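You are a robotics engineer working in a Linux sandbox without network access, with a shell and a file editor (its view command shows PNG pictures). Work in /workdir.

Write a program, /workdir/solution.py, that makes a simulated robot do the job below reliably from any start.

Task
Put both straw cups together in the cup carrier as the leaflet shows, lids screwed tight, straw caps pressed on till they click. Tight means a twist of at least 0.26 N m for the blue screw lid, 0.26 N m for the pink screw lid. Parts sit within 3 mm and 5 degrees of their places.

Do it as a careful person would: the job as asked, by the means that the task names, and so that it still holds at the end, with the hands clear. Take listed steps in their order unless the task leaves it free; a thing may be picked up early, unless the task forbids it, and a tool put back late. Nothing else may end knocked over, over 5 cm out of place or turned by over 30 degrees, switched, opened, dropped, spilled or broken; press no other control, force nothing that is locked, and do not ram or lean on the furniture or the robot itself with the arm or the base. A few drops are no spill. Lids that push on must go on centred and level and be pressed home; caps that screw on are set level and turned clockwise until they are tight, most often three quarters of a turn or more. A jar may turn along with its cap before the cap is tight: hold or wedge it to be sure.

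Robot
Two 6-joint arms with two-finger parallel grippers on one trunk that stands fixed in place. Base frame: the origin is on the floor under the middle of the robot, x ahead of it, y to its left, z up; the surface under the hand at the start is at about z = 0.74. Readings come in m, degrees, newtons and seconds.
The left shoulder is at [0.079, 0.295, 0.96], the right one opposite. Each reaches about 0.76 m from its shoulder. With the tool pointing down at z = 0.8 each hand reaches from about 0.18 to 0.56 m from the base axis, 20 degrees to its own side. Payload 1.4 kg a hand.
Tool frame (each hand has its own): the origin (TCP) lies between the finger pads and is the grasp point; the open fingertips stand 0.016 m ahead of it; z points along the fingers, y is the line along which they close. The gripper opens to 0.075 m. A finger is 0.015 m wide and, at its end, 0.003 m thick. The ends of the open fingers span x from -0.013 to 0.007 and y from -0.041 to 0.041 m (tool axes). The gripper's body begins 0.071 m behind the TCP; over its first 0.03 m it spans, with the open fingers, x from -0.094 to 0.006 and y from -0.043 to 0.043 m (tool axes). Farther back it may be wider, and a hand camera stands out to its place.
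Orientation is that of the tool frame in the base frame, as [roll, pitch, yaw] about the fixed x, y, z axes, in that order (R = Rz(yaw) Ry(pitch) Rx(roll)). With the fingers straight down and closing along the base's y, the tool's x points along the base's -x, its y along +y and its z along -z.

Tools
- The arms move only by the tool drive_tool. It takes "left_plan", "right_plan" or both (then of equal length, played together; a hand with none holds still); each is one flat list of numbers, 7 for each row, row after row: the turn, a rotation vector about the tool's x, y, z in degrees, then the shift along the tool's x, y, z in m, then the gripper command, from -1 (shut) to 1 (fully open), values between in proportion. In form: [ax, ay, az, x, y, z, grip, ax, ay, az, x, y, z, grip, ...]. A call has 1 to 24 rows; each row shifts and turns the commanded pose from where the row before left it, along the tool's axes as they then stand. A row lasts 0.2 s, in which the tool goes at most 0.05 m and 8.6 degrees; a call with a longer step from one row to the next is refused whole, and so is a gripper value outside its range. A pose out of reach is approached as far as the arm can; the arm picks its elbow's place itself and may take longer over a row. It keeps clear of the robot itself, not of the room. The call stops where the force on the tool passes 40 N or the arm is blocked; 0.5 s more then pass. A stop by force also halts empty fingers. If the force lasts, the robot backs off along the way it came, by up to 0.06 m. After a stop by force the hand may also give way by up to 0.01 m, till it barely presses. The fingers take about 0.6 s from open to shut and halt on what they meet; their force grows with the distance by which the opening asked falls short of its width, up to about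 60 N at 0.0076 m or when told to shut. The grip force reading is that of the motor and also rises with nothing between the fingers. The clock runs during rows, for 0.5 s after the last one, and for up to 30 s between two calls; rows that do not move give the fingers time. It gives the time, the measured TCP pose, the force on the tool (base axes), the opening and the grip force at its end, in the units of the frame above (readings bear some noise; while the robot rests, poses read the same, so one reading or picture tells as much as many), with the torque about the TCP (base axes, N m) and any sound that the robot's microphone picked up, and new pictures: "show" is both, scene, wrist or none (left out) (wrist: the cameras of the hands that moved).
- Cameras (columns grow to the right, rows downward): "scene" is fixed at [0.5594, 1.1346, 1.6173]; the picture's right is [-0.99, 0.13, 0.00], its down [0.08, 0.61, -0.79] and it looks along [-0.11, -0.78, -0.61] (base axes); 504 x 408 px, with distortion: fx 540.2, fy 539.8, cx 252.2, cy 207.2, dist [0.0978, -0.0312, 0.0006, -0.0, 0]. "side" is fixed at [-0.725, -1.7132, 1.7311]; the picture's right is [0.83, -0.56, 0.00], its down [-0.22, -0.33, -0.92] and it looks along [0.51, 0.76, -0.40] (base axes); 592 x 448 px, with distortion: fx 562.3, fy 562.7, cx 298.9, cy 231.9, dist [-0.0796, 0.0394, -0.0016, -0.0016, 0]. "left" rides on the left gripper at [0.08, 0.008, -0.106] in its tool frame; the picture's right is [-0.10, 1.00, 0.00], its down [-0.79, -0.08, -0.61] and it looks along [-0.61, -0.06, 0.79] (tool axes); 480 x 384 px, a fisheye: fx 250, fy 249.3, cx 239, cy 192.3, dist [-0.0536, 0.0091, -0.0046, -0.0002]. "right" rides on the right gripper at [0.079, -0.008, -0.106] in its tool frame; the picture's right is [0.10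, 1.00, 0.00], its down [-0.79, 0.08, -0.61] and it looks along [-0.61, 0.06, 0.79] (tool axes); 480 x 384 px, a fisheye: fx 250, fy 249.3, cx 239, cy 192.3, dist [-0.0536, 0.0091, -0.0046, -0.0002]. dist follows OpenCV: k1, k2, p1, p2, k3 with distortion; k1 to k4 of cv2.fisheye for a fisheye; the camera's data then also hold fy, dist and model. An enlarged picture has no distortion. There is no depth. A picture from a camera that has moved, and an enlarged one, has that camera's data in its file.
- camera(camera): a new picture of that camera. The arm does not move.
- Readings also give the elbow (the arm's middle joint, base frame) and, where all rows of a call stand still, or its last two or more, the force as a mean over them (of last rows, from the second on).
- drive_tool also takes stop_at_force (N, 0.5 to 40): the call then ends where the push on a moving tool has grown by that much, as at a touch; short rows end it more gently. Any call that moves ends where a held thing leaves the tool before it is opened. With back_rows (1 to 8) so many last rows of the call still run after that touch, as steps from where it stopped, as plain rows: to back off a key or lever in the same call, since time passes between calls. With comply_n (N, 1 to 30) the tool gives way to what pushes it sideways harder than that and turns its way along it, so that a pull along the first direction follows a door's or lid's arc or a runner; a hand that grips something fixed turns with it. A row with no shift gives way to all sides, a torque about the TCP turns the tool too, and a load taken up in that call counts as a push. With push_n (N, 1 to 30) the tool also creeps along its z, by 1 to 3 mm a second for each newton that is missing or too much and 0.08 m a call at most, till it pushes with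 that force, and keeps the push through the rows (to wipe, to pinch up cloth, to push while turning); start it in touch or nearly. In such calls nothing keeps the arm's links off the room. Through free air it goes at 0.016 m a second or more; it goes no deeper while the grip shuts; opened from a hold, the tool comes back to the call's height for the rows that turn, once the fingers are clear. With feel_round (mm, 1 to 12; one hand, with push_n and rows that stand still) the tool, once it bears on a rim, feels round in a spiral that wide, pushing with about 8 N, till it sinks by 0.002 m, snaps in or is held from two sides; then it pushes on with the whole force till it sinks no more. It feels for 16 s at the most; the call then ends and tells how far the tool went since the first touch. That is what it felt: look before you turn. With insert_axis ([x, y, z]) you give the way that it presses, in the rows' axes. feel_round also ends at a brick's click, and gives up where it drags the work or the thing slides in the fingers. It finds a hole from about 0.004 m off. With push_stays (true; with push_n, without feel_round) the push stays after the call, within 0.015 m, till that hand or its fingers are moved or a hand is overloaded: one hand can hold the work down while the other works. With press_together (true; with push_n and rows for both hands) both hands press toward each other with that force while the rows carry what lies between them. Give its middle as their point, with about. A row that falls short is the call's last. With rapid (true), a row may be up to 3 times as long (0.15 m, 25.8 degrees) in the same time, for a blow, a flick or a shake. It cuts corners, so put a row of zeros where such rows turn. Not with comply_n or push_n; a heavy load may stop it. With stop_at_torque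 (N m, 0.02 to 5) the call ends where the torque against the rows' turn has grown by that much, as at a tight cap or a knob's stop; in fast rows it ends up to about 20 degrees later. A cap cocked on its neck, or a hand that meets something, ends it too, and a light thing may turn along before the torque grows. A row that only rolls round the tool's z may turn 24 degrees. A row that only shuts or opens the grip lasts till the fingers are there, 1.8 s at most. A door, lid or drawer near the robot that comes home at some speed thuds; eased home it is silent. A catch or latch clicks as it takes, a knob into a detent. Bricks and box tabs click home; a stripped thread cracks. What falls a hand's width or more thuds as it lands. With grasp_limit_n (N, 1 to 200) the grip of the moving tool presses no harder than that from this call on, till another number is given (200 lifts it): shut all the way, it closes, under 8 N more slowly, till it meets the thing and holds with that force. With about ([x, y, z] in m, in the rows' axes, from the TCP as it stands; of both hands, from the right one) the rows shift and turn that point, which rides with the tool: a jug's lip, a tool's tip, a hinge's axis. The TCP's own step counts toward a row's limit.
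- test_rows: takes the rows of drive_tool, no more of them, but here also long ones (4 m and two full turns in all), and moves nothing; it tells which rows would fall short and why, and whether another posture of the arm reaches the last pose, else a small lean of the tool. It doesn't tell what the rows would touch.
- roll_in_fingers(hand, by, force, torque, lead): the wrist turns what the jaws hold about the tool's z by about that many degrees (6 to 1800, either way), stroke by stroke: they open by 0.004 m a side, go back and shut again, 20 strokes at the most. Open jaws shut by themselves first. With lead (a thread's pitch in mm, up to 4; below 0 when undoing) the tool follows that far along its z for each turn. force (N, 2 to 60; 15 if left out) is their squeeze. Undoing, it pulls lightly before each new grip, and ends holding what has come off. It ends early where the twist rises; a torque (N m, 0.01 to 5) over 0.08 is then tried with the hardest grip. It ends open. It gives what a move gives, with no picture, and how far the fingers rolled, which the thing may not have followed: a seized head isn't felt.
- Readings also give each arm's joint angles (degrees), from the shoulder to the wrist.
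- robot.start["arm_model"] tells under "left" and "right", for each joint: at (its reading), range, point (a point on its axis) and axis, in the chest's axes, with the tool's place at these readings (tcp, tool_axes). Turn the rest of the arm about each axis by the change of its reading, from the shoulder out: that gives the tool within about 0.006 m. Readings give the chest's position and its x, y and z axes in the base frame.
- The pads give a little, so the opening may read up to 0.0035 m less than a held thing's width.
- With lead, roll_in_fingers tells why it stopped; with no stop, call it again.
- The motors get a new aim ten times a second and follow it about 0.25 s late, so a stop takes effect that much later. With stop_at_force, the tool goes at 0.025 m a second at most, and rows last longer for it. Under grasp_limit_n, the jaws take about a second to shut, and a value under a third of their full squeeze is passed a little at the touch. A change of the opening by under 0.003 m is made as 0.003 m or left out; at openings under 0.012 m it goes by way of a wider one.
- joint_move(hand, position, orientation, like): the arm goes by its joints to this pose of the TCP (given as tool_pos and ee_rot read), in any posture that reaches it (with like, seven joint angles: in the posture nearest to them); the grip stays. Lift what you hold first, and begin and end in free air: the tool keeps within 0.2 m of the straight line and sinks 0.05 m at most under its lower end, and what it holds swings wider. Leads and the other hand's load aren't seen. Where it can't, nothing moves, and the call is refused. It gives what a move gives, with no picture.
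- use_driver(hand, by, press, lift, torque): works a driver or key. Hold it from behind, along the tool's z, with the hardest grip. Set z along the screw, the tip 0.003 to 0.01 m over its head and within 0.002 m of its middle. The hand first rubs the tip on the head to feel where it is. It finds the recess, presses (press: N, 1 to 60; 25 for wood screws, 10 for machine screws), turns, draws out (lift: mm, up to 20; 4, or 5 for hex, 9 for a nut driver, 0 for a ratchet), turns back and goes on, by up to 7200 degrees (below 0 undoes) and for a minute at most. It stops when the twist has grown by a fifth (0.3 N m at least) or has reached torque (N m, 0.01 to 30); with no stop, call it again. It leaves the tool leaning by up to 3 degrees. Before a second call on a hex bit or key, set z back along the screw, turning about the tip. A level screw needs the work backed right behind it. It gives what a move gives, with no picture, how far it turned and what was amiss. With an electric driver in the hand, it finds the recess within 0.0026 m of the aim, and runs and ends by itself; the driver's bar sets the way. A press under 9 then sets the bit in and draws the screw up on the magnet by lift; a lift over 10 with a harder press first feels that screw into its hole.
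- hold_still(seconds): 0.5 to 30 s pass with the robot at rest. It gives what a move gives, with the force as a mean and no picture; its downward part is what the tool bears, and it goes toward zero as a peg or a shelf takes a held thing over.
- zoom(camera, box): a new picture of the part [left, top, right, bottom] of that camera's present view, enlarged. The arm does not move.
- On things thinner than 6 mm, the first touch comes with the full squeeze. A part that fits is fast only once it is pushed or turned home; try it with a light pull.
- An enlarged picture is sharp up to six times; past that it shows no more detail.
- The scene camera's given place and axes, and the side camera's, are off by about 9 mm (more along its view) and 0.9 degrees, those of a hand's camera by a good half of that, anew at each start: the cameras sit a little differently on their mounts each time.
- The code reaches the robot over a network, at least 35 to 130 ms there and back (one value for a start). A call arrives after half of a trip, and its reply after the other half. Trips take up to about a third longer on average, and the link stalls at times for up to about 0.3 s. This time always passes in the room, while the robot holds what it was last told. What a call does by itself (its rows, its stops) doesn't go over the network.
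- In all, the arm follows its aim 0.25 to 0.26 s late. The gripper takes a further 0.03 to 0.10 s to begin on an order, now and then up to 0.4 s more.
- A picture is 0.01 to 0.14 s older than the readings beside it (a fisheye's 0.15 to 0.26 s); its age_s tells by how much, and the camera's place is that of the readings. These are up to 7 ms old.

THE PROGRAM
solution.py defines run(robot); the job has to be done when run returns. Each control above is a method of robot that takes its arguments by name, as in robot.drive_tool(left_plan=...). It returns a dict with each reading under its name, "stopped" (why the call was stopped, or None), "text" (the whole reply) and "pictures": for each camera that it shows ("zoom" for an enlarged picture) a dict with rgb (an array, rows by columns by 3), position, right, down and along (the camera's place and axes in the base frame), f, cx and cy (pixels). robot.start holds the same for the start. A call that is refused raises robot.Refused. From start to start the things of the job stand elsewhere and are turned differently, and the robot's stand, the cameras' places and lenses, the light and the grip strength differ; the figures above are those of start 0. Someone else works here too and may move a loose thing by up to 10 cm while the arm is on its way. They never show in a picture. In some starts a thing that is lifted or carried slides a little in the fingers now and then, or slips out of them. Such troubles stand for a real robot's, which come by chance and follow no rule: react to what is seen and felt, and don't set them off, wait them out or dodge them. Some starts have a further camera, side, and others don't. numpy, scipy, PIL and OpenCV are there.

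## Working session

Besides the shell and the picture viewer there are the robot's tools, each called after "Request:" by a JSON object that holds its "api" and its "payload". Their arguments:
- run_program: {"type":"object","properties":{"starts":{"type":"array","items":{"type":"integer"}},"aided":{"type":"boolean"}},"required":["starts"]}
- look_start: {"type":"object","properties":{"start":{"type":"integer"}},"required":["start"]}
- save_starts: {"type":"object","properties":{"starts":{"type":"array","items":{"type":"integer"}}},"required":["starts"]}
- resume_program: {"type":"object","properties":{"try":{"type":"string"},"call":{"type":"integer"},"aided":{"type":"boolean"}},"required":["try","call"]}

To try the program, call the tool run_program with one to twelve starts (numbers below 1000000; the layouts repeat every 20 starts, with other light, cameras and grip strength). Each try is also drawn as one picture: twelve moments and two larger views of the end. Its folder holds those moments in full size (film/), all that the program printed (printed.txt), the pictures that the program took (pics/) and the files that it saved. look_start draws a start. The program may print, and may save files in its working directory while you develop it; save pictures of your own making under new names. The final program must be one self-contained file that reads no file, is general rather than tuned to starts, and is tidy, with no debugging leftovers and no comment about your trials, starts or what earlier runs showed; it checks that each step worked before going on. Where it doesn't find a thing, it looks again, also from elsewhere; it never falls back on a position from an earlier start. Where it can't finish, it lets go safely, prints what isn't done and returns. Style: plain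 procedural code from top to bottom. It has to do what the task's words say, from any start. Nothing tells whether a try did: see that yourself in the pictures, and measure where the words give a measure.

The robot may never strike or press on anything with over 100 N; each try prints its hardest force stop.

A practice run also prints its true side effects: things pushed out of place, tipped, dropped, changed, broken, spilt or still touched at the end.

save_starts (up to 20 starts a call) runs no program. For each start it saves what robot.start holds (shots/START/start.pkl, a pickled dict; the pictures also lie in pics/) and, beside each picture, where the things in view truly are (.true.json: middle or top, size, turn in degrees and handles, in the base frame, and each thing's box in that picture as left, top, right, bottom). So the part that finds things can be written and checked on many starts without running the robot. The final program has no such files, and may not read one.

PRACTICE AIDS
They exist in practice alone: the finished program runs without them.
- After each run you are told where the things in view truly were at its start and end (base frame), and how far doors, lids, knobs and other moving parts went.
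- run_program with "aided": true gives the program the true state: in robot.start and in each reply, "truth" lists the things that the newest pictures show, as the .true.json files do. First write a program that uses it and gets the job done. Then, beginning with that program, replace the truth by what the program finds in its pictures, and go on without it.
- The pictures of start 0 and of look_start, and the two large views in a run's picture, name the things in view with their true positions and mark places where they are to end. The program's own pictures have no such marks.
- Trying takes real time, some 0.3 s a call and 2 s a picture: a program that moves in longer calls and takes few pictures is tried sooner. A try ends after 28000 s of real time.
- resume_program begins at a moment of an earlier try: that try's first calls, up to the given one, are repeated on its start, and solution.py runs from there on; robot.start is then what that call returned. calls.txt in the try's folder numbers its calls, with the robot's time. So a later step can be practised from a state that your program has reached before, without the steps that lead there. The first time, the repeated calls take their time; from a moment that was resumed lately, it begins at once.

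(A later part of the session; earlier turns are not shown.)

```bash
cd /workdir; cp -r src src_v3; cat dev/hook.py dev/e13.py dev/mk.sh dev/final.sh dev/load.py; cat dev/t51.py dev/t49.py; cat dev/log.sh
```

```text
import pickle,time,re,os
np.set_printoptions(precision=2,suppress=True,linewidth=170,legacy='1.25')
DEV=dict(n=0,t=0,log=[],truth=[],t0=time.time(),limit=1100,troubles=0,most=4)
import sys,types
_m=types.ModuleType('gripmod'); _m.Grip=Grip; Grip.__module__='gripmod'; sys.modules['gripmod']=_m
def light_state():
    return dict(things=things,arms=arms,fixes=errors.get('fixes'),heard=heard,n=DEV['n'])
def trace(*a):
    print(f"[{DEV['n']} {DEV['t']:.0f}s]",*a)
    if a[0]=='STATE':
        pickle.dump(light_state(),open(f'state_{DEV["n"]}.pkl','wb'))
        if a[1] in BASE: truth(a[1])
    if a[0] in('align','entering','stroke'): truth(*([a[1],BASE[a[1]]] if a[1] in BASE else [f'{c} {k}' for c in COLOURS for k in('lid','cup')]))
def load_state(path):
    s=pickle.load(open(path,'rb')); things.update(s['things']); arms.update(s['arms']); heard[:]=s['heard']; DEV['n']=s['n']
    errors.clear(); learn(s['fixes'])
    for t in things.values(): t.setdefault('turned',0); t.setdefault('home',False)
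def truth(*names):
    names=['basket' if 'basket' in n else n.replace(' lid',' screw lid').replace(' cap',' straw cap') for n in names]
    out=[f"{t['name']} {t['centre'][:2]} z{t['foot_top_z'][0]} yaw {t['yaw']:.0f} t{t['tilt']}" for n in names for t in DEV['truth'] if t['name'].endswith(n)]
    if out: print('        truth',' | '.join(out))
class Spy:
    def __init__(s,robot): s.r=robot; s.start=robot.start; s.Refused=robot.Refused
    def __getattr__(s,name):
        def call(**kw):
            if DEV['t']>DEV['limit'] or DEV['troubles']>DEV['most']: raise RuntimeError('dev limit')
            r=getattr(s.r,name)(**kw); DEV['n']+=1; DEV['t']=r.get('time_s',DEV['t'])
            if r.get('truth') and name=='camera': DEV['truth']=r['truth']
            extra=[l for l in r['text'].split('\n') if not re.match(r'(time_s|left|right|chest|[\d.]+ times)',l) and l.strip()]
            if extra and name not in('camera','zoom'): trace('   TEXT',' | '.join(extra)[:300])
            DEV['log'].append((DEV['n'],name,{k:v for k,v in r.items() if k not in('pictures','truth','text')},{h:arms[h]['aim'].copy() for h in arms}))
            return r
        return call
_take_in,_fit=take_in,fit
def fit(views,doubt,items,*a):
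    DEV['items']=items; return _fit(views,doubt,items,*a)
def take_in(view):
    pickle.dump((light_state(),view,DEV['truth']),open(f'view_{DEV["n"]:03d}.pkl','wb'))
    _take_in(view); m=[n for n,t in things.items() if t['lost']]; d=twist_between(view['expected'],view['tool'])
    trace('  look',view['hand'][0],'innov',np.r_[np.degrees(d[:3]),1000*d[3:]].round(1),' '.join(f"{i['name'].replace('blue ','b').replace('pink ','p')}:{i['shown'][0]}/{support(i):.1f}" for i in DEV['items'] if i['shown'][0]>=10),'LOST %s'%m if m else '')
def guarded(f):
    def run(robot):
        robot=Spy(robot)
        try: f(robot)
        finally:
            pickle.dump(DEV['log'],open('log.pkl','wb')); trace('real',round(time.time()-DEV['t0']))
    return run
def go_on(robot,path,first):
    load_state(path); names=[f'{c} {k}' for k in PROFILE for c in COLOURS]
    for name in names[names.index(first[0]):names.index(first[-1])+1]:
        if 'bumper' in name or things[BASE[name]].get('home'): assemble(robot,name)
_recover=recover
def recover(robot,name):
    DEV['troubles']+=1; return _recover(robot,name)
def resumed(robot,paths,first):
    pic=list(robot.start['pictures'].values())[-1]
    def far(path):
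        s=pickle.load(open(path,'rb'))
        return min(np.linalg.norm(compose(tool_at(h,s['arms'][h]['q']),nominal_mount(h))[0]-pic['position']) for h in HANDS)
    path=min(paths,key=far); print('from',path,round(far(path),4)); go_on(robot,path,first)
def run(robot):
    resumed(robot,['/workdir/runs/019_start45/state_276.pkl','/workdir/runs/019_start40/state_311.pkl'],['blue lid','pink cap'])
#!/bin/bash
# dev build: mk.sh [experiment]
cd /workdir; cat src/*.py dev/hook.py $1 > solution.py; echo "run = guarded(run)" >> solution.py; python3 -m py_compile solution.py
#!/bin/bash
cd /workdir; python3 - <<'P'
import glob,re
s=''.join(open(f).read() for f in sorted(glob.glob('src/*.py')))
s=re.sub(r'\n *if [^\n]*:\n *trace\([^\n]*(?=\n {4}\S)','',s) if False else s
s=''.join(l for l in s.splitlines(True) if not l.lstrip().startswith('trace(') and not l.rstrip().endswith('# dev'))
open('solution.py','w').write(s.rstrip('\n')+'\n')
P
python3 -m py_compile solution.py; python3 -m pyflakes solution.py 2>/dev/null; wc solution.py
import sys,glob,pickle,json,time
sys.path.insert(0,'/workdir/dev')
for _f in sorted(glob.glob('/workdir/src/*.py')): exec(compile(open(_f).read(),_f,'exec'))
from mont import mont
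exec(open('/workdir/dev/common.py').read())
V='-v' in sys.argv
def trace(*a):
    if V: print(*a)
def truth_of(start):
    seen={}
    for f in glob.glob(f'/workdir/shots/{start%20}/pics/*.true.json'):
        for t in json.load(open(f))['things']: seen[(t['name'],tuple(t['centre']))]=t
    return from_truth([seen[k] for k in sorted(seen)])
def set_state(s):
    things.clear(); things.update(s['things']); arms.update(s['arms']); errors.clear(); learn(s['fixes'])
    for t in things.values(): t.setdefault('home',False); t.setdefault('turned',0)

import types
_m=types.ModuleType('gripmod'); _m.Grip=Grip; Grip.__module__='gripmod'; sys.modules['gripmod']=_m
np.set_printoptions(precision=2,suppress=True,linewidth=190,legacy='1.25')
exec(open('/workdir/dev/t29.py').read())
tiles=[]
for n in sys.argv[2:]:
    if n[0]=='-': continue
    v,tr=load_view(f'/workdir/runs/{sys.argv[1]}/view_{int(n):03d}.pkl'); take_in(v); items=LAST['items']; print(n,brief(items))
    tiles+=[marked(v,k,items,480) for k in range(len(v['pictures']))]
mont(tiles,'/workdir/v/s.jpg',3,480)
exec(open('/workdir/dev/t29.py').read())
# map (as stored after the view) relative to the lid, against the truth
run_=sys.argv[1]; a=int(sys.argv[2]); b=int(sys.argv[3]); c=sys.argv[4]
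for f in sorted(glob.glob(f'/workdir/runs/{run_}/view_*.pkl'),key=lambda f:int(f.split('_')[-1][:-4])):
    n=int(f.split('_')[-1][:-4])
    if n<a or n>b: continue
    v,tr=load_view(f); take_in(v); T={t['name']:t for t in tr}
    l,st,cp=T.get(c+' screw lid'),T.get(c+' straw'),T.get(c+' straw cap')
    if not(l and st and cp): continue
    L=np.array(l['centre']); M=middle(things[c+' lid']); cap=things[c+' cap']; pose=held_pose(c+' cap') if cap['held'] else cap['pose']
    e=1000*(point_on(pose,.012)-M-(cp['centre']-L)); cam=compose(v['tool'],v['mount'])[0]
    print(n,v['hand'][0],'cam',(1000*(cam-M)).round(),'tip',(1000*(point_on(things[c+' straw']['pose'],.13)-M)).round(1),'t',st['tilt'],'cap err',e.round(1),'lean',round(angle(pose[1][:,2],UP),1),cp['tilt'],(1000*point_on(cap['in_hand'],.011)).round(1) if cap['held'] else '',brief([i for i in LAST['items'] if i['name'] in(c+' cap',c+' straw',c+' lid')]))
#!/bin/bash
# log.sh run [from] [to]: condensed log
grep -v "cand\|TEXT stops so far: [0-9]*\(, the hardest at [0-9]* N\)\?$" runs/$1/printed.txt | cut -c1-${W:-170} | grep -v "${X:-  look \|in hand [bp]\|nudge\|truth}" | sed 's/ in hand .*//; s/Grip(hand=//; s/height=//; s/, skew=0//'
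```

```bash
cd /workdir; cat dev/mock.py; cat dev/t39.py dev/t19.py; python3 - <<'E'
import json,glob
f=sorted(glob.glob('shots/0/pics/*scene*.true.json'))[0]
d=json.load(open(f))
print(json.dumps(d)[:2500])
E
```

```text
exec(open('/workdir/dev/load.py').read())
s=int(sys.argv[1]); r=pickle.load(open(f'/workdir/shots/{s}/start.pkl','rb'))
d=pickle.load(open(glob.glob(f'/workdir/runs/01[567]_start{s+20}/survey.pkl')[0],'rb'))
T=from_truth(sorted(d['truth'],key=lambda t:-t['centre'][1]))
for k,v in truth_of(s).items(): T.setdefault(k,v)
rng=np.random.default_rng(0); FAIL=float(sys.argv[2]) if len(sys.argv)>2 and sys.argv[2]!='-v' else 0
class R:
    class Refused(Exception): pass
    start=r; t=0; n=0; pics=0
    def __init__(s):
        s.q={h:joints_read(r,h) for h in HANDS}; s.cmd={h:tool_at(h,s.q[h]+SAG) for h in HANDS}; s.gap={h:.075 for h in HANDS}
    def drive_tool(s,**k):
        out=dict(stopped=None,text='')
        for h in HANDS:
            rows=np.reshape(k.get(h+'_plan',[]),(-1,7)); F=0
            for row in rows:
                assert np.linalg.norm(row[:3])<=8.6 and np.linalg.norm(row[3:6])<=.05 and len(rows)<=24
                s.cmd[h]=compose(s.cmd[h],(row[3:6],rot(np.radians(row[:3])))); a=joints_for(h,s.cmd[h])-SAG
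                s.q[h]=np.clip(s.q[h],a-FRICTION*1.1,a+FRICTION*1.1)
                s.gap[h]=(row[6]+1)/2*.075 if row[6]>-1 else WIDTH[CUR[0].split()[1]]-.001-.006*(tool_at(h,s.q[h])[0][2]<.825 and 'lid' in CUR[0] and things[CUR[0]]['on'] is not None)
            if len(rows): s.t+=.2*len(rows)+.5
            p,Rm=tool_at(h,s.q[h]); tq=.55 if rng.random()<.12 else .05
            out.update({h+'_tool_pos':p,h+'_ee_rot':Rotation.from_matrix(Rm).as_euler('xyz',degrees=True),h+'_finger_gap':s.gap[h],h+'_ft_force':[0,0,30],h+'_torque':[0,0,tq]})
        if 'cap' in CUR[0] and things[CUR[0]]['held'] and things[CUR[0]]['on']: out['heard']='snap'
        if things and rng.random()<FAIL: out['stopped']='mock stop'
        s.n+=1; return out
CUR=['blue bumper']; _as=assemble
def assemble(robot,name):
    CUR[0]=name; ok=_as(robot,name); print(name,ok,f'{robot.t:.0f}s',robot.n,robot.pics); return ok
def survey(robot):
    things.update(T)
    for t in T.values(): t.update(turned=0,home=False)
def look(robot,hand,*spots):
    robot.pics+=1+len(spots)
    for t in things.values():
        t['lost']=False
        if t['held']: t['pose']=compose(true_pose(hand),t['in_hand'])
    return [n for n in things if rng.random()>=FAIL]
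def find(robot,name): things[name]["lost"]=False
run(R())
exec(open('/workdir/dev/load.py').read())
def trace(*a): print('   ',a[1] and (round(a[1][1]*1000),a[1][2:]))
def build(upto):
    for kind in PROFILE:
        for c in COLOURS:
            name=f'{c} {kind}'
            things[name].update(pose=seat_of(name),on=BASE[name])
            if name==upto: return
for s in [int(a) for a in sys.argv[1:] if a[0]!='-']:
    for c in COLOURS:
        r=pickle.load(open(f'/workdir/shots/{s}/start.pkl','rb')); init_arms(r); things.clear()
        d=pickle.load(open(glob.glob(f'/workdir/runs/01[567]_start{s+20}/survey.pkl')[0],'rb'))
        things.update(from_truth(sorted(d['truth'],key=lambda t:-t['centre'][1])))
        for k,v in truth_of(s).items(): things.setdefault(k,v)
        build(f'{c} lid'); t0=time.time(); name=f'{c} lid'
        g=plan_stroke(name); t1=time.time()
        print(s,c,things[name]['pose'][0][:2],g[0].hand,g[0].tilt,g[1]-g[2],f'{t1-t0:.1f}s',end='')
        try: plan_tightening(name)
        except Trouble as e: print(e)
    print(f'{time.time()-t1:.1f}s')
exec(open('/workdir/dev/load.py').read())
RAND='-r' in sys.argv; rng=np.random.default_rng(); COST=[0]
def trace(*a): COST[0]=a[2]
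for s in [int(a) for a in sys.argv[1:] if a.isdigit()]:
    r=pickle.load(open(f'/workdir/shots/{s}/start.pkl','rb')); init_arms(r)
    d=pickle.load(open(glob.glob(f'/workdir/runs/01[567]_start{s+20}/survey.pkl')[0],'rb')); things.update(from_truth(sorted(d['truth'],key=lambda t:-t['centre'][1])))
    for k,v in truth_of(s).items(): things.setdefault(k,v)
    for h in HANDS: arms[h]['q']=PARKED[h]
    out=[];t0=time.time()
    for kind in PROFILE:
        for i,c in enumerate(COLOURS):
            name=f'{c} {kind}'; txt=''
            if kind=='cap' and RAND: things[name]['pose']=resting('cap',middle(things[name]),rng.uniform(0,360),90)
            if kind=='cap' and not outlook(middle(things[name]))[0]: txt+='NOLOOK'
            for hop in range(3 if kind=='cap' or not RAND else 0):
                try: g,spin,relay=plan_move(name)
                except Trouble as e: txt+='NONE'; break
                txt+=f"{g.hand[0]}{g.tilt}{f's{g.skew}'*(g.skew>0)}/{COST[0]:.0f}"
                if not relay: break
                txt+='>'; things[name]['pose']=relay
            things[name].update(pose=seat_of(name),on=BASE[name])
            if txt: out.append(txt)
    print(s,' '.join(out),f'{time.time()-t0:.0f}s',flush=True)
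{"time_s": 0.0, "things": [{"name": "cup carrier", "centre": [0.38, -0.088, 0.748], "size": [0.2, 0.098, 0.017], "yaw": 172.0, "tilt": 0, "foot_top_z": [0.74, 0.757], "box": [225, 170, 299, 195]}, {"name": "blue bumper", "centre": [0.427, 0.312, 0.756], "size": [0.059, 0.059, 0.032], "yaw": 15.0, "tilt": 0, "foot_top_z": [0.74, 0.772], "box": [251, 271, 279, 301]}, {"name": "blue cup", "centre": [0.524, 0.31, 0.787], "size": [0.052, 0.052, 0.094], "yaw": -95.0, "tilt": 0, "foot_top_z": [0.74, 0.834], "box": [207, 254, 233, 303]}, {"name": "fruit basket", "centre": [0.603, 0.244, 0.779], "size": [0.046, 0.046, 0.079], "yaw": -90.0, "tilt": 0, "foot_top_z": [0.74, 0.819], "box": [170, 242, 193, 282]}, {"name": "blue straw", "centre": [0.591, 0.023, 0.81], "size": [0.014, 0.014, 0.13], "yaw": 10.0, "tilt": 0, "foot_top_z": [0.745, 0.875], "box": [180, 170, 187, 204]}, {"name": "pink bumper", "centre": [0.591, -0.183, 0.756], "size": [0.059, 0.059, 0.032], "yaw": -31.0, "tilt": 0, "foot_top_z": [0.74, 0.772], "box": [174, 156, 195, 176]}, {"name": "pink cup", "centre": [0.488, 0.089, 0.787], "size": [0.052, 0.052, 0.094], "yaw": -71.0, "tilt": 0, "foot_top_z": [0.74, 0.834], "box": [218, 192, 239, 234]}, {"name": "fruit basket", "centre": [0.548, -0.292, 0.779], "size": [0.046, 0.046, 0.079], "yaw": -79.0, "tilt": 0, "foot_top_z": [0.74, 0.819], "box": [189, 123, 205, 153]}, {"name": "pink straw", "centre": [0.601, -0.037, 0.81], "size": [0.014, 0.014, 0.13], "yaw": 10.0, "tilt": 0, "foot_top_z": [0.745, 0.875], "box": [176, 158, 183, 190]}, {"name": "blue screw lid", "centre": [0.594, 0.437, 0.755], "size": [0.057, 0.057, 0.03], "yaw": -153.0, "tilt": 0, "foot_top_z": [0.74, 0.77], "box": [175, 326, 206, 358]}, {"name": "blue straw cap", "centre": [0.314, 0.149, 0.749], "size":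 [0.018, 0.018, 0.024], "yaw": 17.0, "tilt": 89, "foot_top_z": [0.74, 0.758], "box": [296, 231, 307, 240]}, {"name": "pink screw lid", "centre": [0.396, -0.393, 0.755], "size": [0.057, 0.057, 0.03], "yaw": -80.0, "tilt": 0, "foot_top_z": [0.74, 0.77], "box": [235, 119, 254, 135]}, {"name": "pink straw cap", "centre": [0.412, 0.016, 0.749], "size": [0.018, 0.018, 0.024], "yaw": -76.0, "tilt": 89, "foot_top_z": [0.74, 0.758], "box": [251, 200, 259, 210]}, {"name": "straw stand", "centre": [0.596, -0.007, 0.76], "size": [0.12, 0.06, 0.04], "yaw": -80.0, "tilt": 0, "foot_top_z": [0.74, 0.78], "box": [168, 182, 201, 224]}]}
```

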